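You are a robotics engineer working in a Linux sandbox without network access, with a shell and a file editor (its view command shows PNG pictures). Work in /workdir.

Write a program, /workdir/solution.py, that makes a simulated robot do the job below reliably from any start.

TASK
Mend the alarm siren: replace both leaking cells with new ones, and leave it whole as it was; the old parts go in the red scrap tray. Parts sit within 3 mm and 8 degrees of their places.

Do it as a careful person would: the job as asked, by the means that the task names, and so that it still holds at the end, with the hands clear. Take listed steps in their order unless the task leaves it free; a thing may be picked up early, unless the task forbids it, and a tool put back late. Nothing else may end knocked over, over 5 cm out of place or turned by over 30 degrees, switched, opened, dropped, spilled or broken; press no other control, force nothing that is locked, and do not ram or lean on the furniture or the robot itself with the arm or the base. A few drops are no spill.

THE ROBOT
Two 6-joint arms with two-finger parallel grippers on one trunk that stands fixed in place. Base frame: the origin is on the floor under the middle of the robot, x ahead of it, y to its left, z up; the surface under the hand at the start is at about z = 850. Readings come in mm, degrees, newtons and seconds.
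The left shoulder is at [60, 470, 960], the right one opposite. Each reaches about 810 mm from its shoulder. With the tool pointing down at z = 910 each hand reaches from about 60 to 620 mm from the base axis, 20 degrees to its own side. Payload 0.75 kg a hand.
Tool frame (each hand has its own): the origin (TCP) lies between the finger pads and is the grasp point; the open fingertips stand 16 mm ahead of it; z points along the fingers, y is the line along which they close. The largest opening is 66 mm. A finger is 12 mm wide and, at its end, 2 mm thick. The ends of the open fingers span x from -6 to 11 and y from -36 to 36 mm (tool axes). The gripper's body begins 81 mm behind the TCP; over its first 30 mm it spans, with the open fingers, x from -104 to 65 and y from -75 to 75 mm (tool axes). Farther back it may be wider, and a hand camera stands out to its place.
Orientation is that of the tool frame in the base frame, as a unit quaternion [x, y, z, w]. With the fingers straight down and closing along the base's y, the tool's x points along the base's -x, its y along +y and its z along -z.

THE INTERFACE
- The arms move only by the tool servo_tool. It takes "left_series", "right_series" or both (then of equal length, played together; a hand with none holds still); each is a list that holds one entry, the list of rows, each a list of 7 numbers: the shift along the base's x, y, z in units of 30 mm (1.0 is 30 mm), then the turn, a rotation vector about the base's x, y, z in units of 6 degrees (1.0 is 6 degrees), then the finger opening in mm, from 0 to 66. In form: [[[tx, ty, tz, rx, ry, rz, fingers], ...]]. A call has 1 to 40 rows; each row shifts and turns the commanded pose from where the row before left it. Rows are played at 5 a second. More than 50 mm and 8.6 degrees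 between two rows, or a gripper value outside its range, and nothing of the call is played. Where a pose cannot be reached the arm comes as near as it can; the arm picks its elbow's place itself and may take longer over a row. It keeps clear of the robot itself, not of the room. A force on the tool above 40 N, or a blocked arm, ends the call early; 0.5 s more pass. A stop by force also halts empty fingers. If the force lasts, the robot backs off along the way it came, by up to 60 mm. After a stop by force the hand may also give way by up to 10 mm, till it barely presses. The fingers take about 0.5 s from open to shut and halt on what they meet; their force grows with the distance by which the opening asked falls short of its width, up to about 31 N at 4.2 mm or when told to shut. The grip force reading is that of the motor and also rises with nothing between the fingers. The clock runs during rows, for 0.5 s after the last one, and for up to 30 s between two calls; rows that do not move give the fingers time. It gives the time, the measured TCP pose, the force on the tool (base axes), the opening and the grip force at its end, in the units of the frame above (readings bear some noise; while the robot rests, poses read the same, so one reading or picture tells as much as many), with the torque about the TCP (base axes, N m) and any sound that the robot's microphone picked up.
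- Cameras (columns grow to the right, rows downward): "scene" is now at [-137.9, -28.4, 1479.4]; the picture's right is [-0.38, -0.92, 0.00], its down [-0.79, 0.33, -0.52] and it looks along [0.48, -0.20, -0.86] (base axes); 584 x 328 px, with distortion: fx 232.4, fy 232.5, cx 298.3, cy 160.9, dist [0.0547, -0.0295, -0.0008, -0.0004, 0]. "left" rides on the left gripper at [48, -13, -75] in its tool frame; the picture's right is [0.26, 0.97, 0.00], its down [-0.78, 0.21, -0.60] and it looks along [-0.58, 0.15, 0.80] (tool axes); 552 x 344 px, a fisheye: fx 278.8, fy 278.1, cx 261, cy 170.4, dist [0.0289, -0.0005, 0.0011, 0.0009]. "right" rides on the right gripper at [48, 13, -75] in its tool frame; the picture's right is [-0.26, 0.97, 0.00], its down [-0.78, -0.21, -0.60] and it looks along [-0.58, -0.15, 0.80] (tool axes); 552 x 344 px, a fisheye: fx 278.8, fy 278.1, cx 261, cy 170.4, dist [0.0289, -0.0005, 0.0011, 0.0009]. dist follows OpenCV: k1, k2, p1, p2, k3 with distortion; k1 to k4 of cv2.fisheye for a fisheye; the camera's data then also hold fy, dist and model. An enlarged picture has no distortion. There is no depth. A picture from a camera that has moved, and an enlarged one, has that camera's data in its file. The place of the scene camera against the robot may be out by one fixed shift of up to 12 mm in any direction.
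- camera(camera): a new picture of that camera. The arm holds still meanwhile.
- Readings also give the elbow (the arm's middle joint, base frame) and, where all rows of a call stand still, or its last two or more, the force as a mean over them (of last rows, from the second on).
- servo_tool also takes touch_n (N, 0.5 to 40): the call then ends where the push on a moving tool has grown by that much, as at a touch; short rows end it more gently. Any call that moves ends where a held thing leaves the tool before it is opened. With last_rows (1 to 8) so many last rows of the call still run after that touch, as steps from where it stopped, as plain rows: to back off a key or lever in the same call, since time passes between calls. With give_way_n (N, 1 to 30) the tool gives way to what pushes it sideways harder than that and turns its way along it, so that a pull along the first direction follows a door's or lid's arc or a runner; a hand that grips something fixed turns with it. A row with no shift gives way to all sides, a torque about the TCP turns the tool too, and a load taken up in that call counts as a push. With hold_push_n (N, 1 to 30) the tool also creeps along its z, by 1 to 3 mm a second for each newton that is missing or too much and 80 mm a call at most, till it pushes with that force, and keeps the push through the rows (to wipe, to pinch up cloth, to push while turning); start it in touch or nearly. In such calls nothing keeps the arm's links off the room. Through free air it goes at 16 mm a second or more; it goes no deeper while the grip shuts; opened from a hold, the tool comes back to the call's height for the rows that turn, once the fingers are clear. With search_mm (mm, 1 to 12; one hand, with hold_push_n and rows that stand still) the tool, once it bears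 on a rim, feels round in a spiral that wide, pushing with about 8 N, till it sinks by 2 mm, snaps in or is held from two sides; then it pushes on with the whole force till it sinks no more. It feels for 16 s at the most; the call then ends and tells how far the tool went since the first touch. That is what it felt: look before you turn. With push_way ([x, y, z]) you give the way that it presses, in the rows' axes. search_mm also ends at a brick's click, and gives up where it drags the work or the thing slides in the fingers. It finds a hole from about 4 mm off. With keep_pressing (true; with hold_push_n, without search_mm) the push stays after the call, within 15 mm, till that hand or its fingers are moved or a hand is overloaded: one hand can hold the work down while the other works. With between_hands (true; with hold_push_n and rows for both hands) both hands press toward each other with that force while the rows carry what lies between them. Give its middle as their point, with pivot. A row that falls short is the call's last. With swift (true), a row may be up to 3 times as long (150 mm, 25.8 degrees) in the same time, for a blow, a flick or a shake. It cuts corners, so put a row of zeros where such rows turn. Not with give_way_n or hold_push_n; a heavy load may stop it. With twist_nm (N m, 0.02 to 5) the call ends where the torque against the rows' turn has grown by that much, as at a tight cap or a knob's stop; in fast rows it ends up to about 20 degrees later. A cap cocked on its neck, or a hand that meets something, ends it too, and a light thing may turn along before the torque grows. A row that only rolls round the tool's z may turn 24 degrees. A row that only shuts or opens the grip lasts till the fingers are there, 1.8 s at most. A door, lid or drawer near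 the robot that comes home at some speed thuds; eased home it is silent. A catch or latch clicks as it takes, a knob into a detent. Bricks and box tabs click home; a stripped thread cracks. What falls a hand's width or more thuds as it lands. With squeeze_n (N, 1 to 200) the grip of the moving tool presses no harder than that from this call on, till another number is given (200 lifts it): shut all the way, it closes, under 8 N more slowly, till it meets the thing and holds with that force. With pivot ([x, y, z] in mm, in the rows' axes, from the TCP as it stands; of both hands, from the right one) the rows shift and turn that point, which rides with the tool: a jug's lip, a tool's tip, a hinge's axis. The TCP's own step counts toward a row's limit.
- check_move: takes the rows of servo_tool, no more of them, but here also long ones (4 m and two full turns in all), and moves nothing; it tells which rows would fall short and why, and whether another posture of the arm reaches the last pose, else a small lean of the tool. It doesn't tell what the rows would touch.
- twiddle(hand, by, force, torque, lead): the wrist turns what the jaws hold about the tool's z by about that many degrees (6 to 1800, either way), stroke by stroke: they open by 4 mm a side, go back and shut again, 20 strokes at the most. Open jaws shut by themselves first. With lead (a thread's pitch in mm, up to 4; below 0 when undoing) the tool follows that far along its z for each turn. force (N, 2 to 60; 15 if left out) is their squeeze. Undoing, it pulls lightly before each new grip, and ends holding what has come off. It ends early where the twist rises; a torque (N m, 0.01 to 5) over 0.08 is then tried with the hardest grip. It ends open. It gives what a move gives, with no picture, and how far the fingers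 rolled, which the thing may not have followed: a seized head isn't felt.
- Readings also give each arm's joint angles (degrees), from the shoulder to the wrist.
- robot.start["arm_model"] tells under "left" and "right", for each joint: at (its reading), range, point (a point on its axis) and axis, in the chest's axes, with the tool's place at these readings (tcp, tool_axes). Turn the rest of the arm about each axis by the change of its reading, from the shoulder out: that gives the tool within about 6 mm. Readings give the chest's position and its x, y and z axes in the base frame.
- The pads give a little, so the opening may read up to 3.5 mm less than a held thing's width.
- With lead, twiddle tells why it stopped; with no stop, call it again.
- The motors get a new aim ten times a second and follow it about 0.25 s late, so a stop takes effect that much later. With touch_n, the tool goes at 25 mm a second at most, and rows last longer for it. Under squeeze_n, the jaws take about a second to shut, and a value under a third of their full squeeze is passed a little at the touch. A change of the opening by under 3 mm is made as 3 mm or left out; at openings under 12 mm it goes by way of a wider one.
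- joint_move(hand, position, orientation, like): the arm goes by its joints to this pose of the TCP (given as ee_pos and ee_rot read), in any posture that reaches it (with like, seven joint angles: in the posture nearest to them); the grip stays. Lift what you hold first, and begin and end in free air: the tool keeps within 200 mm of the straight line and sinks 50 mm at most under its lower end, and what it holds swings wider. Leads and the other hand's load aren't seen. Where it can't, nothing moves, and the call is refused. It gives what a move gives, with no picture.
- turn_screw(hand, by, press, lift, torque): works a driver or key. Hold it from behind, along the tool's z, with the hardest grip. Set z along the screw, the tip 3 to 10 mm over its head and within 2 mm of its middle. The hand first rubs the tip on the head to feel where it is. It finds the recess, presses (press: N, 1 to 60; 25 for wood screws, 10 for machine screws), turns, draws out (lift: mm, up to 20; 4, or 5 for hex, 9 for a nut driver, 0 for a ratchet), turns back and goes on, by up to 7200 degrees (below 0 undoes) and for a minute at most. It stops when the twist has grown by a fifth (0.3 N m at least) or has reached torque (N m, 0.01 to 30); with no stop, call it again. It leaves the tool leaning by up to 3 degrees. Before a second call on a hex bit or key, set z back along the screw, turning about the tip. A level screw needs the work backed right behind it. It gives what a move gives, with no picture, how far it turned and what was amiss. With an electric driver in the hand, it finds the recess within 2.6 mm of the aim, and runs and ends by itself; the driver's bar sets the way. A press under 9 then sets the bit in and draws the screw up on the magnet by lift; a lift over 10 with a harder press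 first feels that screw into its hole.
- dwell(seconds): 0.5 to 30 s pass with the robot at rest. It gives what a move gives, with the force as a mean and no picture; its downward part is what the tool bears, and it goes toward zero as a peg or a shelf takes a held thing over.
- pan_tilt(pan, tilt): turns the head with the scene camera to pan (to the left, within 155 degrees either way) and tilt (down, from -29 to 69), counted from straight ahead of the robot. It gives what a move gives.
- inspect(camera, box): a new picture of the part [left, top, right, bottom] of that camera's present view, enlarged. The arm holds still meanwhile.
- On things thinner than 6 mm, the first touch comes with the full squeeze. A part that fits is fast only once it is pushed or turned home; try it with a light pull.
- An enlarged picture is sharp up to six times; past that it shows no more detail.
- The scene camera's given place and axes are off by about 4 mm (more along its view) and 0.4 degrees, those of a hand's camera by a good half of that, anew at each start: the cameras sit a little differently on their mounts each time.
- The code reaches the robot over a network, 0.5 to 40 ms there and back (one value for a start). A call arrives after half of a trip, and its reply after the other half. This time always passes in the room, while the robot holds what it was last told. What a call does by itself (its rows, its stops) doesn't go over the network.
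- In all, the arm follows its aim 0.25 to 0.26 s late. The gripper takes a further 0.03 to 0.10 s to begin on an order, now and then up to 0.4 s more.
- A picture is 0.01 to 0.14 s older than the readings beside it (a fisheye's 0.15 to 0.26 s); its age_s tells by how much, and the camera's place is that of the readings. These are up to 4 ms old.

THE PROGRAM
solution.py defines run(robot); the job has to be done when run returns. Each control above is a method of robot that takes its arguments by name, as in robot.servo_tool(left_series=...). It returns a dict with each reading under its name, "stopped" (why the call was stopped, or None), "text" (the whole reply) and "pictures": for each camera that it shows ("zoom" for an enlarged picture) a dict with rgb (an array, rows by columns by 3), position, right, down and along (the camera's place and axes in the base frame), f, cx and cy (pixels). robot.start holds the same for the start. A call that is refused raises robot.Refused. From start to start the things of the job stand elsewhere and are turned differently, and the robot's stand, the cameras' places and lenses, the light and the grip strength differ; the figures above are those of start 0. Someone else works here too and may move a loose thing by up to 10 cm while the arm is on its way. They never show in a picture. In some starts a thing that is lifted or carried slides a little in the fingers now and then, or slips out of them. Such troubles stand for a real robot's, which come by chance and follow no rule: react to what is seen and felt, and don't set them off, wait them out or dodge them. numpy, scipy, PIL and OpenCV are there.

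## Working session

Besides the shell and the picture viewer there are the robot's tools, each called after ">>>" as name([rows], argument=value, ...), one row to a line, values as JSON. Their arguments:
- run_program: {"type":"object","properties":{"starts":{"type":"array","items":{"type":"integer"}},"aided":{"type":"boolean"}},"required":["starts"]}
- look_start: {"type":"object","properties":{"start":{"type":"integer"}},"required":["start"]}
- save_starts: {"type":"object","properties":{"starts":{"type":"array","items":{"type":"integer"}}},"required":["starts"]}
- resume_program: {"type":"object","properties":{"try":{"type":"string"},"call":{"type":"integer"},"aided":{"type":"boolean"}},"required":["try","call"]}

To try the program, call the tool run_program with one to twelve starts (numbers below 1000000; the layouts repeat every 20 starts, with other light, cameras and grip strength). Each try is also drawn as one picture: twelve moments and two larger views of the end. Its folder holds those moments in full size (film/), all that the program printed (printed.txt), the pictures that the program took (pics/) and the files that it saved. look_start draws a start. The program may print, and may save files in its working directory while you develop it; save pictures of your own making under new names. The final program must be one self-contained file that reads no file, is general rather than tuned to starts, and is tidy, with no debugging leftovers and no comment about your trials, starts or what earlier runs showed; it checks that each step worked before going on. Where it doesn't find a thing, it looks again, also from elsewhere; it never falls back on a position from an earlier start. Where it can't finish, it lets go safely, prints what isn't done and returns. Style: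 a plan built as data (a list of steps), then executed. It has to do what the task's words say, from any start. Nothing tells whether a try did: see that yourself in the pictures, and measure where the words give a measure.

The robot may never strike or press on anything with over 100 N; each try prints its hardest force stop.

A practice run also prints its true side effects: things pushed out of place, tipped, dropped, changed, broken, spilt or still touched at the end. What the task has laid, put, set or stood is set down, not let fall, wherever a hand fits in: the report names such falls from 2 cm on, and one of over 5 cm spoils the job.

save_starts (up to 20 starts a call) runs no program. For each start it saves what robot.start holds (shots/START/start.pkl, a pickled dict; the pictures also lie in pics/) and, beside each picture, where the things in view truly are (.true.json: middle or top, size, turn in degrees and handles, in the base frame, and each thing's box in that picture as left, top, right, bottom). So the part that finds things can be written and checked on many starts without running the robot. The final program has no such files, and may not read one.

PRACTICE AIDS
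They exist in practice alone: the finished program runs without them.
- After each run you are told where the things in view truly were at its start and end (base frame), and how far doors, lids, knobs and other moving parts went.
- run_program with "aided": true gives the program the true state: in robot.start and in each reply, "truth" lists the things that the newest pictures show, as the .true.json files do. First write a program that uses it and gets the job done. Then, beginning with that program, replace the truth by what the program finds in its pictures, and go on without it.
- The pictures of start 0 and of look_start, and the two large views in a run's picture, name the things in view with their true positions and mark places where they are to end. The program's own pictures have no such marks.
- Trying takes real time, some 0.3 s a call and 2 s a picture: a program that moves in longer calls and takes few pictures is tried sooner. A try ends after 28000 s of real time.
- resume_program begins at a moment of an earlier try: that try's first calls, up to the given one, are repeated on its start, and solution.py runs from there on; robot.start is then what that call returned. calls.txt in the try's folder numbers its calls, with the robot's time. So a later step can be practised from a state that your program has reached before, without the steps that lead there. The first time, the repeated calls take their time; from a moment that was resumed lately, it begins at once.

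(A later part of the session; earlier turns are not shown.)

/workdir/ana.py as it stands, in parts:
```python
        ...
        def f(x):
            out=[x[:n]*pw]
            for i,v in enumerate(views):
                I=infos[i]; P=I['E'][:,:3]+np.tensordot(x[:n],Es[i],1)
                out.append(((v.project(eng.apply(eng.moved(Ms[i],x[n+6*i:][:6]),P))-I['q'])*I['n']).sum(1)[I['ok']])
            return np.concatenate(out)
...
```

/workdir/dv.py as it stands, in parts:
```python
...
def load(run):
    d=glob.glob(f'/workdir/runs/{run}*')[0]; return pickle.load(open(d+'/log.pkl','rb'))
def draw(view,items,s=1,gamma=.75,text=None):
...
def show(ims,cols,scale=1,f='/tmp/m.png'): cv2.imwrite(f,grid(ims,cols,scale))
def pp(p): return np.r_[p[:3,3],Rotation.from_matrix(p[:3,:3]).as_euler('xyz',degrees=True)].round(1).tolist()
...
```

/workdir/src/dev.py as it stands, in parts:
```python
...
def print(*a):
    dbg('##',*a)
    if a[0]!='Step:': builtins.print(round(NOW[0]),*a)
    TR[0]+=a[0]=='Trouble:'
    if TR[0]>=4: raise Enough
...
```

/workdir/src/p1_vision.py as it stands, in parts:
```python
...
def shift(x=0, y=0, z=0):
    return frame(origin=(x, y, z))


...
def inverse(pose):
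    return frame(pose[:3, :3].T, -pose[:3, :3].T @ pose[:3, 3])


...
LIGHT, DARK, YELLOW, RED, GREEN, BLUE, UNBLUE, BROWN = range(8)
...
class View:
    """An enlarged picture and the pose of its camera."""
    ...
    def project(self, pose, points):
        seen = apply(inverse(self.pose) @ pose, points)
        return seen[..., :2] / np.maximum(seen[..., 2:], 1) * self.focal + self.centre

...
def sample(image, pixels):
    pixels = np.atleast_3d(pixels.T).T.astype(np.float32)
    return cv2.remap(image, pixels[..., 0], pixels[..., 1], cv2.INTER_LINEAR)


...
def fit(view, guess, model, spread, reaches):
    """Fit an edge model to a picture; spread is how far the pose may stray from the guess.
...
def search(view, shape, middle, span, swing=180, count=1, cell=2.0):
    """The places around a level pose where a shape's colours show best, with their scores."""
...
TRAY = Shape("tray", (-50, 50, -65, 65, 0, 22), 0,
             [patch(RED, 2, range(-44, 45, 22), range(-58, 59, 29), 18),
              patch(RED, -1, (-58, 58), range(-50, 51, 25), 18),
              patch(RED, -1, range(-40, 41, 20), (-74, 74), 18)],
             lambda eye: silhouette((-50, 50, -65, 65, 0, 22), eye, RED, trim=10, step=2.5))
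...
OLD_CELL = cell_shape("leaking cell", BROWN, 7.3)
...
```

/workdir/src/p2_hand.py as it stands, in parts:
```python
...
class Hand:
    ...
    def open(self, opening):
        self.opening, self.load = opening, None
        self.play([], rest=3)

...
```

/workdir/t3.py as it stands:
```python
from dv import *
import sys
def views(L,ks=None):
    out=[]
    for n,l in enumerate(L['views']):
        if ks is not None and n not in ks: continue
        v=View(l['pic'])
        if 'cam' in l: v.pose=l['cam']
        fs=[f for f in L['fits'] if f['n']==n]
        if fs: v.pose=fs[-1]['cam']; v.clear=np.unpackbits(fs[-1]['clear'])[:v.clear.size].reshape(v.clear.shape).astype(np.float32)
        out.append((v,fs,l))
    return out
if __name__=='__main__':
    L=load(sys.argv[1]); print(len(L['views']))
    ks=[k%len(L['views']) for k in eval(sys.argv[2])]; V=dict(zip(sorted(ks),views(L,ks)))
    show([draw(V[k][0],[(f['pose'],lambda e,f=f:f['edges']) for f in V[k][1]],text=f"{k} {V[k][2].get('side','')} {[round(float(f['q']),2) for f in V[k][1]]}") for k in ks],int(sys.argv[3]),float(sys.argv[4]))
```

View /tmp/m.png

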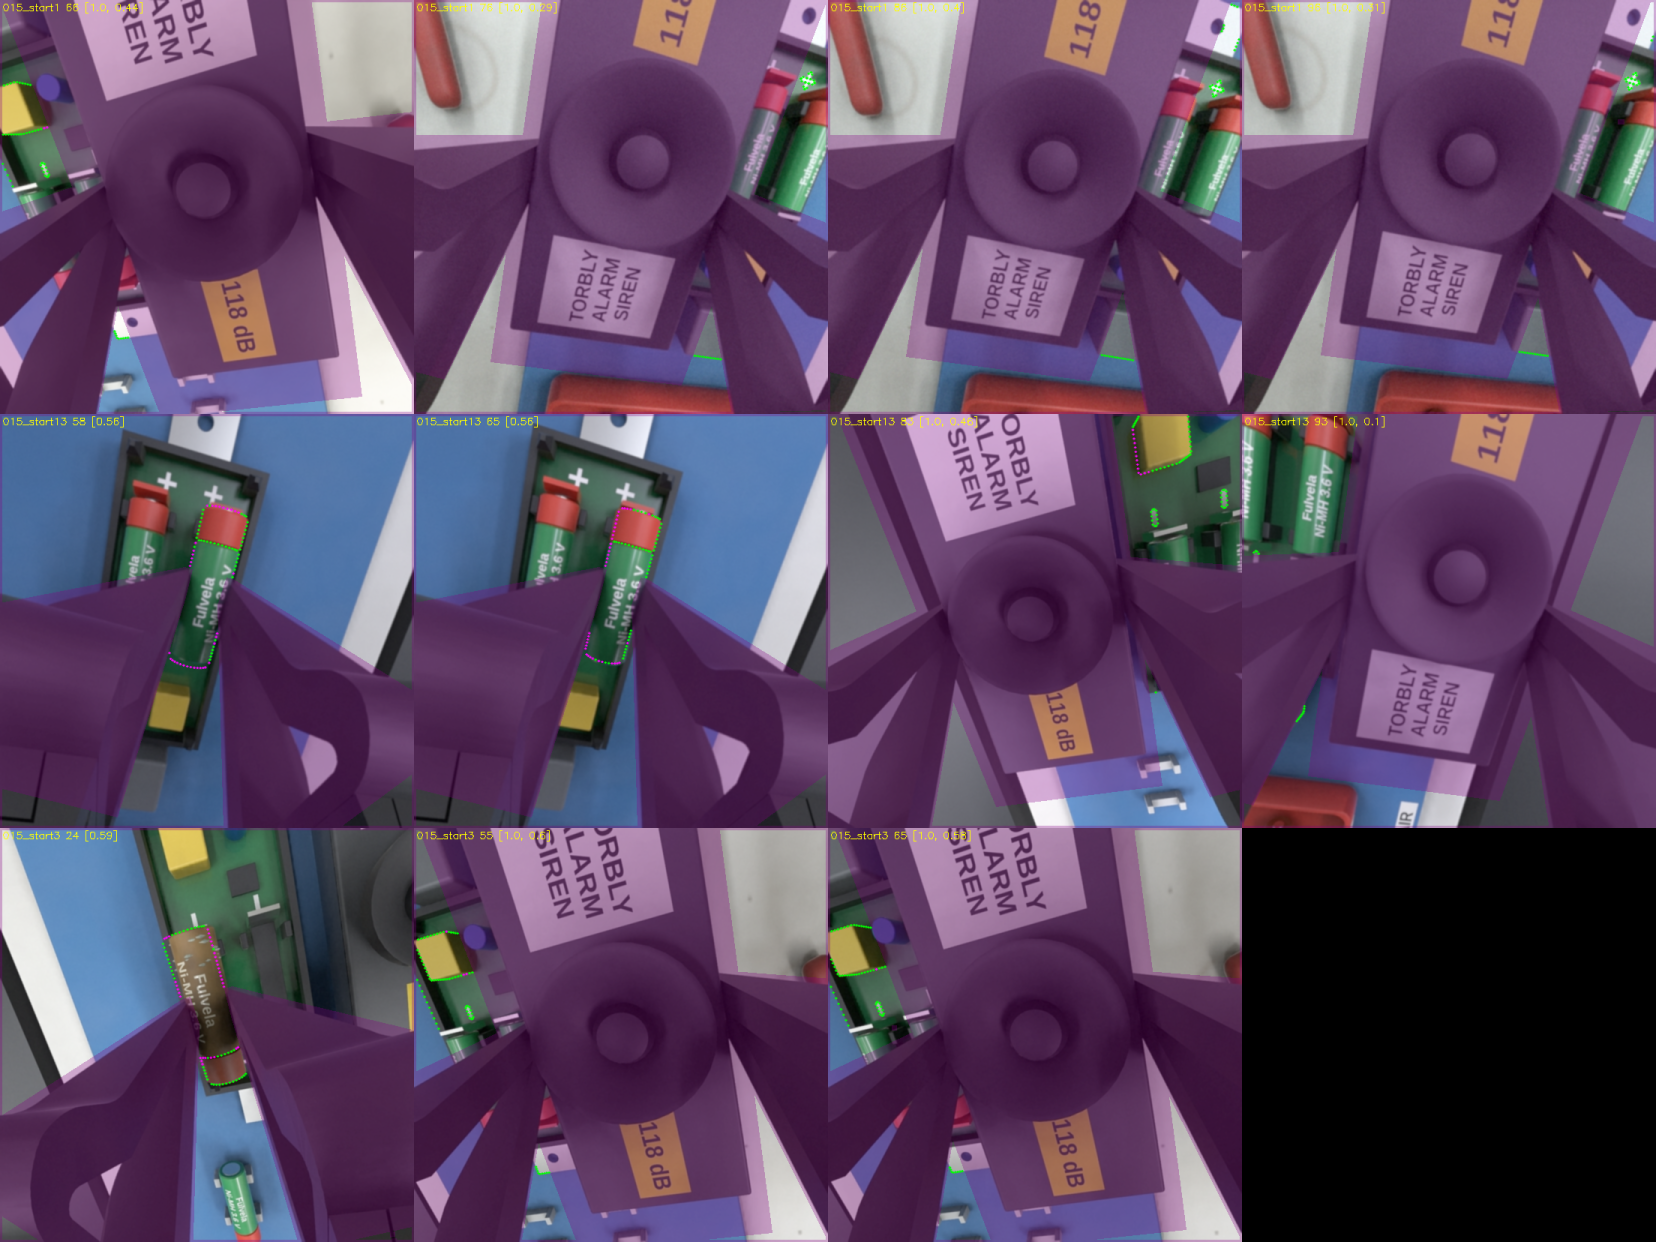

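```bash
cd /workdir && cat > u5.py <<'E'
from dv import *
import t3
exec(open('/workdir/src/p2_hand.py').read()); exec(open('/workdir/src/p3_job.py').read())
ims=[]
for run,ks in(('015_start1/',(8,40)),('015_start13',(7,43)),('015_start3',(12,47))):
    L=pickle.load(open(f'runs/{run}/log.pkl','rb'))
    for k in ks:
        v=View(L['views'][k]['pic']); fs=[f for f in L['fits'] if f['n']==k]; B=fs[0]['pose']
        s,T=search(v,TRAY,B,(270,135))[0]; p,q=fit(v,T,TRAY.edges,(5,5,.01,.01,.01,2.5),(6,5,4,3,3)); print(run,k,round(s,2),pp(inverse(B)@T),round(q,2),pp(inverse(B)@p))
        print('  old',[(round(float(s),2),pp(inverse(B)@c)[:2]) for s,c in search(v,OLD_CELL,B@shift(z=11),(270,135),count=4)])
        r,g,b=np.moveaxis(np.log(v.rgb+12),-1,0)
        for y in(-14,36):
            c=sample(np.dstack([(r+g+b)/3,r-g,g-b]),v.project(B,[(-195+x,y+dy,15) for x in(-15,-5,5) for dy in(-5,0,4)])[:,None])[:,0]; print('   ',c[:,1],c[:,2])
        x0,y0=v.project(B,(-260,130,20)).astype(int); x0=max(x0-25,0); y0=max(y0,0)
        a=draw(v,[(p,TRAY.edges)],3,1)[3*y0:3*y0+510,3*x0:3*x0+900]
        m=np.zeros(v.rgb.shape,np.uint8); m[v.masks[BLUE]]=(200,80,0); m[v.masks[RED]]=(0,0,200); m[v.masks[BROWN]]=(0,200,200)
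        ims+=[a,cv2.resize(m,None,fx=3,fy=3,interpolation=0)[3*y0:3*y0+510,3*x0:3*x0+900]]
show(ims,4,.5)
E
python u5.py
```

```text
015_start1/ 8 0.97 [-196.0, 12.0, 0.0, 0.0, 0.0, -180.0] 0.78 [-195.4, 11.3, -0.0, 0.0, 0.0, -179.9]
  old [(-0.08, [128.0, 22.0]), (-0.09, [-136.0, -52.0]), (-0.09, [-214.0, -50.0]), (-0.09, [-176.0, -42.0])]
    [1.11 1.11 1.11 1.11 1.12 1.12 1.12 1.12 1.12] [0.11 0.11 0.11 0.11 0.1  0.1  0.1  0.11 0.11]
    [1.14 1.13 1.15 1.13 1.14 1.15 1.15 1.15 1.15] [0.1  0.12 0.12 0.11 0.12 0.12 0.11 0.12 0.12]
015_start1/ 40 0.89 [-194.0, 16.0, 0.0, 0.0, 0.0, -5.0] 0.77 [-195.6, 15.0, -0.0, -0.0, -0.0, -0.6]
  old [(0.99, [-206.0, -14.0]), (0.96, [-206.0, 36.0]), (0.5, [-216.0, 46.0]), (0.46, [-216.0, -4.0])]
    [0.13 0.17 0.22 0.16 0.14 0.14 0.19 0.18 0.25] [0.17 0.27 0.33 0.21 0.23 0.2  0.26 0.28 0.39]
    [0.13 0.16 0.18 0.16 0.14 0.15 0.18 0.17 0.27] [0.17 0.25 0.25 0.22 0.24 0.2  0.24 0.28 0.37]
015_start13 7 0.99 [-194.0, 12.0, 0.0, 0.0, 0.0, -180.0] 0.49 [-195.1, 14.4, -0.0, 0.0, 0.0, -179.9]
  old [(-0.09, [-136.0, -50.0]), (-0.09, [-214.0, -48.0]), (-0.09, [-176.0, -40.0]), (-0.09, [-138.0, -38.0])]
    [1.1  1.11 1.13 1.13 1.14 1.12 1.13 1.13 1.14] [0.04 0.03 0.02 0.03 0.01 0.01 0.02 0.03 0.03]
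    [1.14 1.17 1.16 1.13 1.15 1.15 1.13 1.15 1.15] [0.03 0.03 0.02 0.03 0.05 0.03 0.05 0.04 0.06]
015_start13 43 0.87 [-194.0, 16.0, 0.0, 0.0, 0.0, 175.0] 0.73 [-196.2, 13.9, -0.0, 0.0, 0.0, 178.8]
  old [(0.71, [-206.0, -14.0]), (0.68, [-208.0, 38.0]), (0.38, [-202.0, 26.0]), (0.36, [-198.0, -24.0])]
    [0.13 0.13 0.11 0.17 0.12 0.1  0.17 0.16 0.23] [0.13 0.16 0.13 0.18 0.14 0.12 0.18 0.19 0.31]
    [0.1  0.14 0.15 0.14 0.12 0.12 0.16 0.16 0.25] [0.11 0.16 0.17 0.15 0.12 0.13 0.16 0.21 0.3 ]
015_start3 12 0.98 [-196.0, 12.0, 0.0, 0.0, 0.0, -180.0] 0.88 [-195.0, 12.7, 0.0, 0.0, -0.0, -179.6]
  old [(0.93, [14.0, -18.0]), (0.91, [12.0, 10.0]), (0.53, [24.0, -2.0]), (0.14, [14.0, -6.0])]
    [1.11 1.12 1.14 1.13 1.12 1.13 1.16 1.14 1.16] [0.13 0.13 0.13 0.13 0.11 0.14 0.1  0.12 0.12]
    [1.13 1.16 1.16 1.16 1.16 1.15 1.14 1.14 1.14] [0.14 0.11 0.12 0.13 0.11 0.13 0.15 0.13 0.13]
015_start3 47 0.9 [-194.0, 18.0, 0.0, 0.0, 0.0, -5.0] 0.96 [-195.1, 15.0, 0.0, -0.0, -0.0, 0.2]
  old [(0.96, [-206.0, 38.0]), (0.96, [-192.0, -14.0]), (0.49, [-214.0, 48.0]), (0.43, [-200.0, -24.0])]
    [0.17 0.19 0.25 0.13 0.13 0.15 0.14 0.14 0.21] [0.21 0.31 0.39 0.2  0.24 0.22 0.19 0.24 0.31]
    [0.22 0.14 0.2  0.26 0.14 0.11 0.27 0.17 0.23] [0.28 0.22 0.31 0.34 0.22 0.19 0.34 0.23 0.35]
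```

View /tmp/m.png

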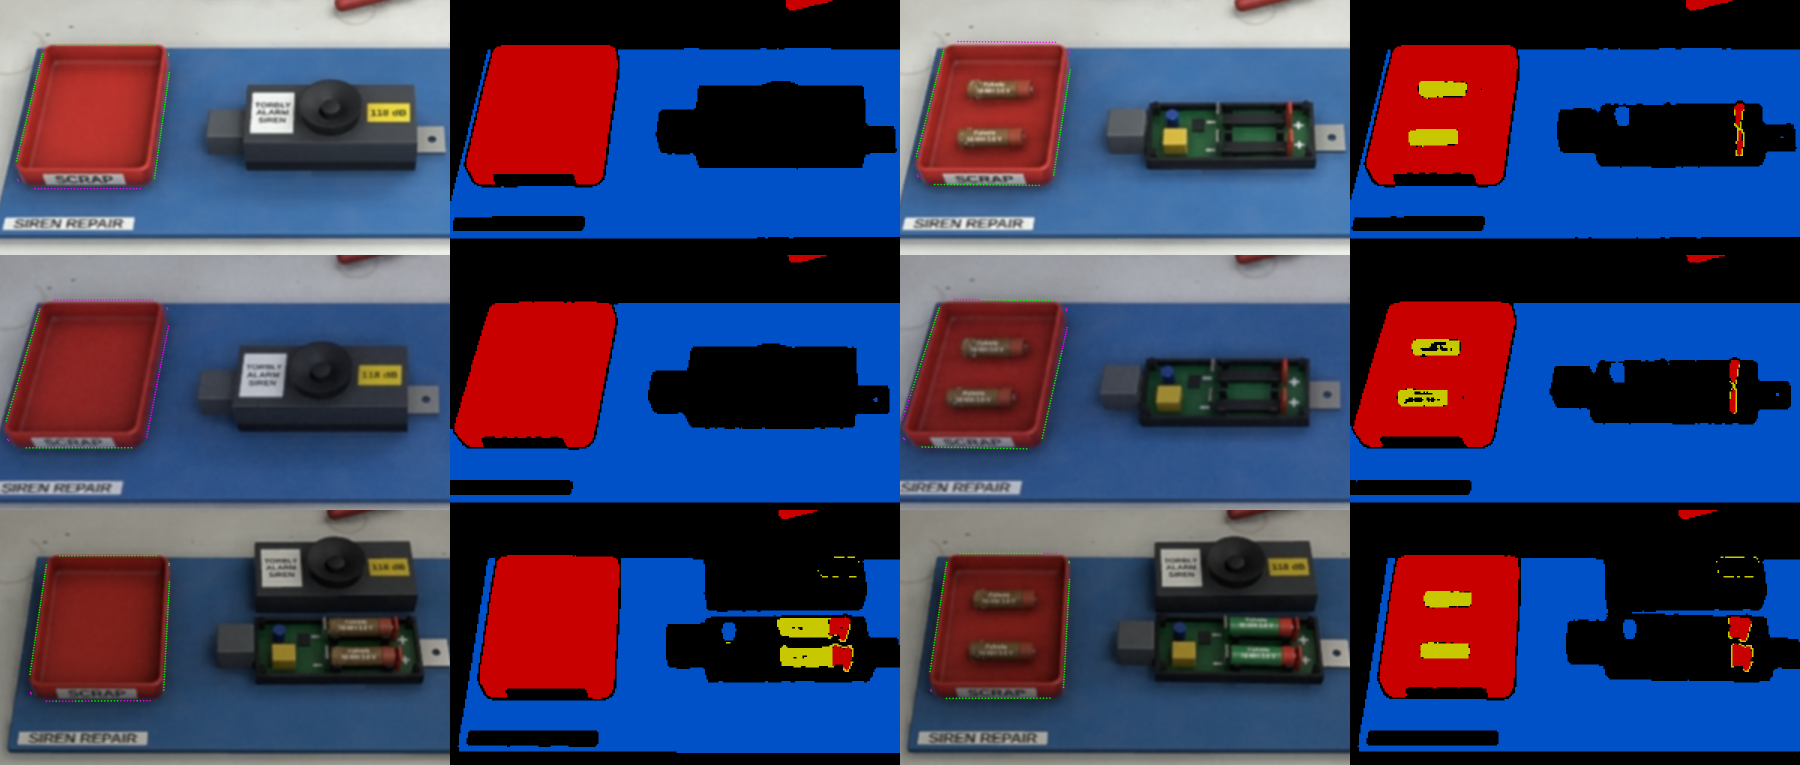

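```bash
cd /workdir && ls && wc -l src/*.py && cat src/p1_vision.py
```

```text
a1.py
a2.py
a3.py
a4.py
a5.py
a6.py
a7.py
a8.py
a9.py
ana.py
arm.py
dv.py
eng.py
exp.py
exp2lib.py
explib.py
kin.py
mk.sh
mont.py
pics
runs
shots
solution.py
src
src_v0
start0
t1.py
t2.py
t3.py
t4.py
t5.py
t6.py
t7.py
t8.py
tr.py
u1.py
u2.py
u3.py
u4.py
u5.py
   70 src/dev.py
  404 src/p1_vision.py
  216 src/p2_hand.py
  481 src/p3_job.py
   81 src/x1.py
 1252 total
"""Mend the alarm siren: cover off, leaking cells into the tray, new cells in, cover on.

Lengths are in mm, angles in degrees, forces in newtons; poses are 4 x 4 matrices.
The siren's frame has its origin under the middle of the case, x toward the
mounting tab and z up. The cover shares that frame while it is on. A cell's
frame lies in its middle, with x toward its red end.
"""
import copy
import itertools
from collections import namedtuple

import cv2
import numpy as np
from scipy.spatial.transform import Rotation


class Trouble(Exception):
    """A step did not go as it should; it is begun again with a fresh look."""


# ---------------------------------------------------------------- geometry

def frame(axes=np.eye(3), origin=(0, 0, 0)):
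    pose = np.eye(4)
    pose[:3, :3], pose[:3, 3] = axes, origin
    return pose


def shift(x=0, y=0, z=0):
    return frame(origin=(x, y, z))


def spin(vector):
    return Rotation.from_rotvec(vector, degrees=True).as_matrix()


def turn(x=0, y=0, z=0):
    return frame(spin((x, y, z)))


def inverse(pose):
    return frame(pose[:3, :3].T, -pose[:3, :3].T @ pose[:3, 3])


def apply(pose, points):
    return np.asarray(points, float) @ pose[:3, :3].T + pose[:3, 3]


def squared(columns):
    """The rotation matrix nearest to three roughly square axes."""
    u, _, v = np.linalg.svd(np.transpose(columns))
    return u @ v


def difference(a, b):
    """The shift and the rotation vector that take pose b to pose a."""
    rotation = Rotation.from_matrix(a[:3, :3] @ b[:3, :3].T)
    return np.r_[a[:3, 3] - b[:3, 3], rotation.as_rotvec(degrees=True)]


def displaced(pose, by):
    return frame(spin(by[3:]) @ pose[:3, :3], pose[:3, 3] + by[:3])


def apart(a, b):
    """Distance and angle between two poses."""
    return np.linalg.norm(difference(a, b).reshape(2, 3), axis=1)


def heading(pose):
    return np.degrees(np.arctan2(pose[1, 0], pose[0, 0]))


def between(a, b, share):
    """A tool pose on the way from a to b; the wrist rolls through the middle of its range."""
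    roll = np.array([0, 0, 0, 0, 0, heading(b) % 360 - heading(a) % 360])
    return displaced(displaced(a, difference(displaced(b, -roll), a) * share), roll * share)


def levelled(pose):
    return shift(*pose[:3, 3]) @ turn(z=heading(pose))


def corners(bounds, margin=0):
    ends = np.reshape(bounds, (3, 2)) + (-margin, margin)
    return np.array(np.meshgrid(*ends)).reshape(3, -1).T


# ---------------------------------------------------------------- pictures

LIGHT, DARK, YELLOW, RED, GREEN, BLUE, UNBLUE, BROWN = range(8)


def contrasts(rgb):
    """Per colour name, a measure that is higher inside a patch of that colour than around it."""
    r, g, b = np.moveaxis(np.log(rgb + 12), -1, 0)
    light = (r + g + b) / 3
    return np.stack([light, -light, np.minimum(r, g) - b, r - np.maximum(g, b),
                     g - np.maximum(r, b), b - r, r - b, -np.hypot(r - g - 0.27, g - b - 0.32)], -1)


def colour_masks(rgb):
    """Per colour name, which pixels have it; lightness is judged against the blue board."""
    r, g, b = np.moveaxis(np.log(rgb + 12), -1, 0)
    light, warm, lime = (r + g + b) / 3, r - g, g - b
    blue = (b - r > 0.4) & (lime < -0.08)
    board = np.percentile(light[blue], 70) if blue.mean() > 0.01 else np.median(light)
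    grey = (abs(warm) < 0.16) & (abs(lime) < 0.18)
    return [grey & (light > min(board + 0.15, 5.4)),
            ~blue & (light < board - 0.15) & (abs(warm) < 0.25) & (abs(lime) < 0.3),
            (lime > 0.5) & (warm > -0.1) & (warm < 0.45),
            (warm > 0.45) & (lime < 0.4),
            (warm < -0.12) & (lime > 0.03),
            blue, ~blue,
            (warm > 0.08) & (warm < 0.42) & (lime > 0.12) & (lime < 0.5)]


class View:
    """An enlarged picture and the pose of its camera."""

    def __init__(self, picture):
        self.focal, self.centre = picture["f"], np.array([picture["cx"], picture["cy"]])
        axes = squared([picture["right"], picture["down"], picture["along"]])
        self.pose = frame(axes, picture["position"])
        self.rgb = cv2.GaussianBlur(picture["rgb"].astype(np.float32), (0, 0), 0.8)
        self.masks = colour_masks(self.rgb)
        self.clear = (self.rgb.max(-1) > 1).astype(np.float32)
        self.clear = cv2.erode(self.clear, np.ones((7, 7)), borderValue=0)

    def project(self, pose, points):
        seen = apply(inverse(self.pose) @ pose, points)
        return seen[..., :2] / np.maximum(seen[..., 2:], 1) * self.focal + self.centre

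    def hide(self, pose, points):
        """Leave out the part of the picture that a convex body covers."""
        hull = cv2.convexHull(np.round(self.project(pose, points)).astype(np.int32))
        cv2.fillConvexPoly(self.clear, hull, 0)

    def eye(self, pose):
        return apply(inverse(pose), self.pose[:3, 3])


def sample(image, pixels):
    pixels = np.atleast_3d(pixels.T).T.astype(np.float32)
    return cv2.remap(image, pixels[..., 0], pixels[..., 1], cv2.INTER_LINEAR)


# ---------------------------------------------------------------- edge models
# An edge point is a row: place (3), tangent (3), outward direction (3), colour inside it.

def line(a, b, outward, colour, trim=0.8, step=1.5):
    a, b = np.array(a, float), np.array(b, float)
    length = np.linalg.norm(b - a)
    along = np.linspace(trim, length - trim, max(2, int((length - 2 * trim) / step) + 1))
    tangent = (b - a) / length
    return np.array([[*(a + s * tangent), *tangent, *outward, colour] for s in along])


def rectangle(x0, x1, y0, y1, z, colour):
    return np.vstack([line((x0, y0, z), (x1, y0, z), (0, -1, 0), colour),
                      line((x0, y1, z), (x1, y1, z), (0, 1, 0), colour),
                      line((x0, y0, z), (x0, y1, z), (-1, 0, 0), colour),
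                      line((x1, y0, z), (x1, y1, z), (1, 0, 0), colour)])


def circle(x, y, z, radius, colour):
    angles = np.linspace(0, 2 * np.pi, 16, endpoint=False)
    return np.array([[x + radius * c, y + radius * s, z, -s, c, 0, c, s, 0, colour]
                     for c, s in zip(np.cos(angles), np.sin(angles))])


def silhouette(bounds, eye, colour, **spacing):
    """The edges of a box at which a face that is seen meets one that is not."""
    ends, axes, edges = np.reshape(bounds, (3, 2)).astype(float), np.eye(3), []
    for i, j, k in ((0, 1, 2), (1, 2, 0), (2, 0, 1)):
        for side_i, side_j in ((-1, -1), (-1, 1), (1, -1), (1, 1)):
            outward = side_i * axes[i] + side_j * axes[j]
            a = np.where(outward > 0, ends[:, 1], ends[:, 0])
            b = np.where(axes[k] > 0, ends[:, 1], a)
            if side_i * (eye - a)[i] * side_j * (eye - a)[j] < 0 and b[k] - a[k] > 2.5:
                edges.append(line(a, b, outward, colour, **spacing))
    return np.vstack(edges)


def unhidden(edges, eye, boxes):
    points = edges[:, :3]
    rays = np.where(abs(eye - points) < 1e-6, 1e-6, eye - points)
    keep = np.ones(len(edges), bool)
    for bounds in boxes:
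        low, high = np.reshape(bounds, (3, 2)).T
        a, b = (low + 0.3 - points) / rays, (high - 0.3 - points) / rays
        near, far = np.minimum(a, b).max(1), np.maximum(a, b).min(1)
        keep &= (near >= far) | (far <= 0)
    return edges[keep]


def match_edges(view, pose, edges, reach, width=3):
    """Where each model point's edge is in the picture, sought along its normal."""
    points, rows = edges[:, :3], np.arange(len(edges))
    pixels = view.project(pose, points)
    tangent = view.project(pose, points + 0.1 * edges[:, 3:6]) - pixels
    outward = view.project(pose, points + 0.1 * edges[:, 6:9]) - pixels
    normal = tangent[:, ::-1] * (1, -1) / (np.linalg.norm(tangent, axis=1)[:, None] + 1e-9)
    normal *= np.where((normal * outward).sum(1) < 0, -1, 1)[:, None]
    offsets = np.arange(-reach - width - 1, reach + width + 2)
    ladder = pixels[:, None] + offsets[:, None] * normal[:, None]
    colours = sample(view.rgb, ladder)
    profile = contrasts(colours)[rows, :, edges[:, 9].astype(int)]
    middle = np.arange(width, len(offsets) - width)
    steps = sum(profile[:, middle - k] - profile[:, middle + k] for k in range(1, width + 1))
    steps *= (sample(view.clear, ladder)[:, middle] > 0.99) / width
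    peaks = (steps[:, 1:-1] >= steps[:, :-2]) & (steps[:, 1:-1] > steps[:, 2:])
    merit = peaks * steps[:, 1:-1] * np.exp(-0.5 * (offsets[middle[1:-1]] / reach) ** 2)
    at = merit.argmax(1) + width + 1
    outside = colours[rows, at + width][:, None]
    swing = colours[rows, at - width][:, None] - outside
    across = colours[rows[:, None], at[:, None] + np.arange(1 - width, width)] - outside
    share = np.clip((across * swing).sum(-1) / ((swing ** 2).sum(-1) + 1e-6), 0, 1)
    found = pixels + (offsets[at] - width + 0.5 + share.sum(1))[:, None] * normal
    visible = sample(view.clear, pixels[:, None])[:, 0] > 0.99
    matched = visible & (steps[rows, at - width] > 0.12) & (merit.max(1) > 0)
    return found, normal, matched, visible


def fit(view, guess, model, spread, reaches):
    """Fit an edge model to a picture; spread is how far the pose may stray from the guess.

    Gives the pose and the share of the visible edge points that agree with it.
    """
    prior, change = np.diag(1 / np.square(spread, dtype=float)), np.zeros(6)

    def posed(by):
        return guess @ frame(spin(by[3:]), by[:3])

    def misses(by):
        return ((view.project(posed(by), edges[:, :3]) - found) * normal).sum(1)

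    for reach in reaches:
        edges = model(view.eye(posed(change)))
        found, normal, matched, visible = match_edges(view, posed(change), edges, reach)
        for k in range(6):
            miss = misses(change)
            slope = np.stack([(misses(change + d) - miss) * 1e3 for d in np.eye(6) / 1e3], 1)
            scale = max(0.5 * reach * 0.7 ** k, 0.6)
            weighted = slope.T * matched / (1 + (miss / scale) ** 2) ** 2 / (2 * scale) ** 2
            change -= np.linalg.solve(weighted @ slope + prior, weighted @ miss + prior @ change)
    agreeing = matched & (abs(misses(change)) < 1.5)
    return posed(change), agreeing.sum() / max(visible.sum(), 0.35 * len(edges))


def likeness(view, pose, shape):
    """How well the picture's colours agree with a shape at a pose, from -1 to 1."""
    score = 0
    for colour, weight, points in shape.patches:
        signs = (2.0 * view.masks[colour] - 1).astype(np.float32) * view.clear
        score += weight * sample(signs, view.project(pose, points)[:, None]).mean()
    return score / sum(abs(weight) for _, weight, _ in shape.patches)


def search(view, shape, middle, span, swing=180, count=1, cell=2.0):
    """The places around a level pose where a shape's colours show best, with their scores."""
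    rim = int(max(np.linalg.norm(p[:, :2], axis=1).max() for _, _, p in shape.patches) / cell) + 1
    nx, ny = (int(s / cell) for s in span)
    x, y = np.meshgrid(np.arange(-nx - rim, nx + rim + 1), np.arange(-ny - rim, ny + rim + 1))
    plans = []
    for colour, weight, points in shape.patches:
        signs = (2.0 * view.masks[colour] - 1).astype(np.float32) * view.clear
        plane = np.stack([x * cell, y * cell, np.full(x.shape, points[0, 2])], -1)
        plan = sample(cv2.blur(signs, (3, 3)), view.project(middle, plane))
        plans.append(cv2.blur(plan, (2, 2)) * np.float32(weight / len(points)))
    angles = np.arange(-swing, swing + 1, 5)
    scores = np.zeros((len(angles), 2 * ny + 1, 2 * nx + 1), np.float32)
    for score, angle in zip(scores, angles):
        for plan, (_, _, points) in zip(plans, shape.patches):
            for i, j in np.round(apply(turn(z=angle), points)[:, :2] / cell).astype(int) + rim:
                score += plan[j:j + 2 * ny + 1, i:i + 2 * nx + 1]
    scores /= sum(abs(weight) for _, weight, _ in shape.patches)
    places = []
    for _ in range(count):
        k, j, i = np.unravel_index(scores.argmax(), scores.shape)
        pose = middle @ shift((i - nx) * cell, (j - ny) * cell) @ turn(z=angles[k])
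        places.append((scores[k, j, i], pose))
        near = apply(inverse(pose) @ middle, np.stack([x, y, 0 * x], -1) * cell)[rim:-rim, rim:-rim]
        scores[:, (abs(near[..., :2]) < 1.5 * np.array(shape.bounds[1:4:2])).all(-1)] = -1
    return places


# ---------------------------------------------------------------- the things

# A kind of thing: its box, its origin's height when it lies on the board, its patches of
# colour, its edges as a function of the eye's place, and how it is taken.
Shape = namedtuple("Shape", "name bounds rest patches edges grip", defaults=[None])
# The fingertips' place, the opening to come with, the gap when held, the room it needs.
Grip = namedtuple("Grip", "tips opening width room")


def patch(colour, weight, xs, ys, z):
    return colour, weight, np.array([(x, y, z) for x in xs for y in ys], float)


def cover_edges(eye):
    edges = np.vstack([rectangle(-60, -28, -20, 20, 34, LIGHT),
                       rectangle(28, 60, -9, 9, 34, YELLOW)])
    return unhidden(edges, eye, [(-23, 23, -14, 14, 34, 46)])


def base_edges(eye):
    walls = [(-65, 65, -29, -26, 0, 12), (-65, 65, 26, 29, 0, 12), (-65, 65, -29, 29, 0, 2),
             (-65, -62, -29, 29, 0, 12), (62, 65, -29, 29, 0, 12)]
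    block, relay = (-95, -65, -14, 14, 0, 24), (-51.7, -34.3, -18, -2.2, 5.75, 18.2)
    rim = np.vstack([silhouette((-65, 65, -29, 29, 0, 12), eye, UNBLUE, step=2.7),
                     silhouette((65, 89, -13, 13, 0, 3), eye, UNBLUE),
                     silhouette(block, eye, UNBLUE)])
    joins = (abs(abs(rim[:, 0]) - 67) < 5) & (abs(rim[:, 1]) < 16)
    edges = [rim[~joins], circle(79, 0, 3, 3.3, BLUE), silhouette(relay, eye, YELLOW)]
    for y, mark in ((-14, -9.7), (14, 10.3)):
        edges += [rectangle(-19.6, -12.7, y - 1.05, y + 1.05, 5.75, LIGHT),
                  rectangle(49.3, 56.7, mark - 0.9, mark + 0.9, 5.75, LIGHT),
                  rectangle(52.1, 53.9, mark - 3.7, mark + 3.7, 5.75, LIGHT)]
        walls.append((-11, 47, y - 7, y + 7, 6, 24))
    return unhidden(np.vstack(edges), eye, walls + [block, relay])


def cell_edges(colour, radius, minus=-25, band=14, plus=24):
    def edges(eye):
        facing = np.arctan2(eye[2], eye[1])
        half = np.arccos(radius / max(np.hypot(eye[1], eye[2]), radius + 1))
        parts = []
        for angle in (facing - half, facing + half):
            outward = np.array([0, np.cos(angle), np.sin(angle)])
            for a, b, inside in ((minus, band, colour), (band, plus, RED)):
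                parts.append(line(radius * outward + (a, 0, 0), radius * outward + (b, 0, 0),
                                  outward, inside, step=1.2))
        for x, way, inside in ((minus, -1, colour), (band, -1, RED), (plus, 1, RED)):
            far_side = x != band and way * (eye[0] - x) > 0
            for angle in facing + np.pi * far_side + np.linspace(-1, 1, 13):
                c, s = np.cos(angle), np.sin(angle)
                outward = (0, c, s) if far_side else (way, 0, 0)
                parts.append([[x, radius * c, radius * s, 0, -s, c, *outward, inside]])
        return np.vstack(parts)
    return edges


def cell_shape(name, colour, radius):
    return Shape(name, (-25, 25, -7, 7, -7, 7), 7,
                 [patch(colour, 3, range(-21, 12, 4), (-4, 0, 4), 3),
                  patch(RED, 1.5, (17, 21), (-3, 3), 3),
                  patch(colour, -0.7, range(-20, 21, 10), (-12, 12), 3),
                  patch(colour, -0.3, (-31,), (-3, 3), 3)],
                 cell_edges(colour, radius), Grip((0, 0, -3.5), 24, 13, (35, 24)))


COVER = Shape("cover", (-65, 65, -29, 29, 12, 46), -12,
              [patch(YELLOW, 2, range(32, 57, 6), (-6, 0, 6), 34),
               patch(LIGHT, 1, (-57, -44, -31), (-17, -8, 8, 17), 34),
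               patch(DARK, 1, range(-55, 56, 22), (-24.5, 24.5), 34),
               patch(DARK, 0.7, (32, 44, 56), (-14, 14), 34),
               patch(DARK, 0.3, (-15, 0, 15), (-10, 10), 34)],
              cover_edges, Grip((-5, 0, 17), 66, 57, (72, 42)))
BASE = Shape("open siren", (-95, 89, -29, 29, 0, 24), 0,
             [patch(YELLOW, 2, (-48, -43, -38), (-15, -10, -5), 18),
              patch(UNBLUE, 1, (72, 85), (-9, -3, 3, 9), 3),
              patch(GREEN, 0.5, (-57, -26, 58), (-20, 0, 20), 6),
              patch(DARK, 0.7, (-90, -80, -70), (-9, 0, 9), 22),
              patch(UNBLUE, 1, range(-60, 61, 20), (-26, 26), 10),
              patch(BLUE, 0.7, (-85, 80), (-26, 26), 0)], base_edges)
TRAY = Shape("tray", (-50, 50, -65, 65, 0, 22), 0,
             [patch(RED, 2, range(-44, 45, 22), range(-58, 59, 29), 18),
              patch(RED, -1, (-58, 58), range(-50, 51, 25), 18),
              patch(RED, -1, range(-40, 41, 20), (-74, 74), 18)],
             lambda eye: silhouette((-50, 50, -65, 65, 0, 22), eye, RED, trim=10, step=2.5))
BOARD = Shape("kit board", (-260, 260, -95, 95, -8, 0), 0,
              [patch(BLUE, 2, range(-245, 246, 35), (-82, -40, 0, 40, 82), 0),
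               patch(BLUE, -1, range(-240, 241, 40), (-110, 110), 0),
               patch(BLUE, -0.5, (-275, 275), range(-80, 81, 40), 0)],
              lambda eye: silhouette((-260, 260, -95, 95, -8, 0), eye, BLUE, step=6))
OLD_CELL = cell_shape("leaking cell", BROWN, 7.3)
NEW_CELL = cell_shape("new cell", GREEN, 7.1)


def refine(view, shape, guess, doubt, flat=False):
    """A thing's pose from a guess that is good to about doubt mm, or None if it is not there.

    A flat fit keeps the height and the tilt of the guess.
    """
    spread = doubt * np.array([1, 1, 1, 0.5, 0.5, 0.5])
    if flat:
        spread[2:5] = 0.01
    if shape is OLD_CELL or shape is NEW_CELL:
        spread[3] = 0.01
    widest = np.clip(1.3 * doubt * view.focal / np.linalg.norm(view.eye(guess)), 5, 26)
    reaches = np.geomspace(widest, 3, 5).round().astype(int)
    pose, agreement = fit(view, guess, shape.edges, spread, reaches)
    return pose if agreement > 0.6 else None


def sight(view, shape, expected, span=0, doubt=5):
    """The pose of a thing that is expected at a place; with span, it is sought that far around."""
    if span:
        expected, doubt = search(view, shape, levelled(expected), (span, span), 20)[0][1], 13
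    pose = refine(view, shape, expected, doubt)
    if pose is None:
        raise Trouble(f"the {shape.name} is not where it was")
    return pose
```

```bash
cd /workdir && cat src/p2_hand.py
```

```text
# ---------------------------------------------------------------- the hands

JOINTS = [0, 1, 3, 4, 5, 6]
FRICTION = np.array([0.3, 0.65, 0.4, 0.12, 0.08, 0.25])    # a joint trails its aim by this
LEAST_STEP = np.array([0.05, 0.06, 0.06, 0.15, 0.15, 0.3])
STIFFNESS = np.array([50, 190, 250, 35, 70, 15])           # N m per radian
JOINT_MARGIN = np.array([5, 5, 30, 5, 5, 5])
TIP = 16                                                   # the fingertips, ahead of the TCP
HAND_BOX = [100, 0, 420, 320]


def finger_edges(opening):
    edges = []
    for side in (-1, 1):
        y = side * opening / 2
        edges += [line((-5, y, TIP), (5, y, TIP), (0, -side, 1), DARK, 0.6, 0.6),
                  line((-5, y, TIP), (-9, y + side * 1.13, TIP - 12), (-1, -side, 0), DARK, 0.6),
                  line((5, y + side * 1.73, TIP), (7.4, y + side * 7.1, TIP - 12),
                       (1, side, 1), DARK, 0.6)]
    return np.vstack(edges)


def finger_hull(opening, side):
    return [(x * (5.5 + widening * back), side * (opening / 2 + y + slope * back), TIP + 0.6 - back)
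            for back in (0, 65) for x in (-1, 1)
            for y, slope, widening in ((-0.4, 0.094, 0.34), (2.3, 0.45, 0.21))]


def tool_at(tips, lean, flip=0):
    """The tool's pose in a thing's frame: fingertips at a point, closing across its length.

    The hand leans away from its camera, which then looks down from above.
    """
    return shift(*tips) @ turn(z=flip) @ turn(y=180 + lean) @ shift(z=-TIP)


class Chain:
    """The kinematics of one arm."""

    def __init__(self, start, side):
        model = start["arm_model"][side]
        self.home, self.points, self.axes, self.limits = (
            np.array(model[key], float)[JOINTS] for key in ("at", "point", "axis", "range"))
        self.axes /= np.linalg.norm(self.axes, axis=1, keepdims=True)
        self.chest = shift(*start["chest position"])
        self.tool = frame(squared(model["tool_axes"]), model["tcp"])
        self.shoulder = apply(self.chest, self.points[1])

    def forward(self, angles):
        """The tool's pose and its rates of change with each joint."""
        pose, axes, points = self.chest, [], []
        for rotation, axis, point in zip(spin(self.axes * (angles - self.home)[:, None]),
                                         self.axes, self.points):
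            axes.append(pose[:3, :3] @ axis)
            points.append(apply(pose, point))
            pose = pose @ frame(rotation, point - rotation @ point)
        pose = pose @ self.tool
        return pose, np.hstack([np.radians(np.cross(axes, pose[:3, 3] - points)), axes]).T

    def solve(self, goal, angles):
        for _ in range(20):
            pose, rates = self.forward(angles)
            miss = difference(goal, pose)
            if abs(miss).max() < 1e-3:
                return angles
            step = np.linalg.solve(rates.T @ rates + 1e-3 * np.eye(6), rates.T @ miss)
            angles = angles + step * min(1, 20 / abs(step).max())
        return None

    def reaches(self, goal):
        roll = (heading(goal) % 360 - heading(self.tool) % 360) * self.axes[-1, 2]
        angles = self.solve(goal, self.home + (0, 0, 0, 0, 0, roll))
        low, high = self.limits.T
        return angles is not None and all((low + JOINT_MARGIN < angles)
                                          & (angles < high - JOINT_MARGIN))


class Hand:
    """One arm with its gripper and camera.

    The soft joints trail their aims, so each aim is set ahead by the friction and by a sag
    that is learnt on the way. The pose read from the motors is off too; it is corrected
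    whenever the camera sees a thing of known place.
    """

    def __init__(self, robot, side):
        self.robot, self.side, self.chain = robot, side, Chain(robot.start, side)
        self.note(robot.start)
        self.sent, self.aim, self.sag = self.read, self.angles, np.zeros(6)
        self.error, self.mount = np.zeros(6), None
        self.opening, self.width, self.heard = 66, 0, ""
        self.load, self.load_pose = None, None

    def note(self, reply):
        axes = Rotation.from_quat(reply[self.side + "_ee_rot"]).as_matrix()
        self.read = frame(axes, reply[self.side + "_ee_pos"])
        self.gap = reply[self.side + "_finger_gap"]
        angles = np.array(reply[self.side + "_joint angles"])[JOINTS]
        refined = self.chain.solve(self.read, angles)
        self.angles = angles if refined is None else refined

    @property
    def pose(self):
        return displaced(self.read, self.error)

    @property
    def held(self):
        return self.pose @ self.load_pose

    def reaches(self, goal):
        return self.chain.reaches(displaced(goal, -self.error))

    def play(self, aims, rest=2):
        """Send the joints through a list of aims and let them come to rest."""
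        rows = []
        for aim in aims:
            pose = self.chain.forward(aim)[0]
            count = int(max(apart(pose, self.sent) / (48, 8.4))) + 1
            step = difference(pose, self.sent) / np.repeat((30, 6), 3) / count
            rows += [[*step, self.opening]] * count
            self.sent = pose
        rows += [[0] * 6 + [self.opening]] * rest
        for first in range(0, len(rows), 40):
            reply = self.robot.servo_tool(**{self.side + "_series": [rows[first:first + 40]]})
            self.note(reply)
            self.heard += " ".join(row for row in reply["text"].splitlines() if "heard" in row)
            if reply["stopped"]:
                self.sent, self.aim = self.read, self.angles
                raise Trouble(f"the {self.side} arm was stopped: {reply['stopped']}")
        if self.load and self.gap < self.width - 3:
            raise Trouble(f"the {self.load.name} slipped out of the {self.side} hand")

    def move(self, goal, pace=25, push=None):
        """Go straight to a pose; with push, bear up or down there with about that force."""
        goal = displaced(goal, -self.error)
        count = int(max(apart(between(self.read, goal, 0.5), self.read) * 2 / (pace, 7))) + 1
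        angles = reached = before = self.angles
        sense, aim, aims = np.zeros(6), self.aim, []
        for share in np.arange(1, count + 1) / count:
            angles = self.chain.solve(between(self.read, goal, share), angles)
            if angles is None:
                raise Trouble(f"the {self.side} arm cannot reach that far")
            going = abs(angles - reached) > LEAST_STEP
            sense = np.where(going, np.sign(angles - reached), sense)
            reached = np.where(going, angles, reached)
            aim = np.where(going, angles + self.sag + sense * FRICTION, aim)
            aims.append(aim)
        self.aim = aim
        if push is None:
            self.play(aims)
            rate = np.where(abs(self.angles - before) > 3, 1, 0.5) * abs(sense)
            self.sag += rate * (aim - self.angles - sense * FRICTION - self.sag)
        else:
            torques = np.degrees(self.chain.forward(angles)[1][2]) * push / 1000
            self.play(np.array(aims) + np.degrees(torques / STIFFNESS))

    def travel(self, goal, leg=70):
        """Move through free air in legs, which keeps the hand near the straight line."""
        start = self.pose
        count = int(apart(start, goal)[0] / leg) + 1
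        for share in np.arange(1, count + 1) / count:
            self.move(between(start, goal, share))

    def settle(self, goal, within=1.0):
        """Move to a pose in free air and correct until the hand is that near."""
        for _ in range(6):
            miss = difference(goal, self.pose)
            if np.linalg.norm(miss * (1, 1, 0.5, 0.6, 0.6, 0.6)) < within:
                break
            self.move(goal)

    def rise(self, height):
        """Go straight up until the TCP is at least that high."""
        if self.pose[2, 3] < height - 3:
            self.move(shift(z=height - self.pose[2, 3]) @ self.pose, pace=12)

    def open(self, opening):
        self.opening, self.load = opening, None
        self.play([], rest=3)

    def shut(self, width, name):
        self.open(0)
        self.width = self.gap
        if abs(self.gap - width) > 3.5:
            raise Trouble(f"the {self.side} hand did not get hold of the {name}")

    def look(self):
        view = View(self.robot.inspect(camera=self.side, box=HAND_BOX)["pictures"]["zoom"])
        if self.mount is not None:
            view.pose = self.pose @ self.mount
            for side in (-1, 1):
                view.hide(self.pose, finger_hull(self.gap, side))
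        return view

    def calibrate(self):
        """Find the camera's true place on the gripper from where it sees the fingertips."""
        mounts = []
        for opening in (56, 40, 24, 48, 32, 64):
            self.open(opening)
            view, edges = self.look(), finger_edges(self.gap)
            tool, agreement = fit(view, self.read, lambda eye: edges, (4, 4, 4, 0.01, 0.01, 0.01),
                                  (26, 18, 12, 8, 5, 3))
            mount = inverse(tool) @ view.pose
            if agreement > 0.6:
                for other in mounts:
                    if apart(mount, other)[0] < 0.8:
                        self.mount = displaced(other, difference(mount, other) / 2)
                        return
                mounts.append(mount)
        raise Trouble(f"the {self.side} camera does not show the fingertips clearly")

    def anchor(self, seen, known):
        """Correct the hand's pose so that a thing just seen comes to lie where it is known."""
        self.error = difference(known @ inverse(seen) @ self.pose, self.read)
```

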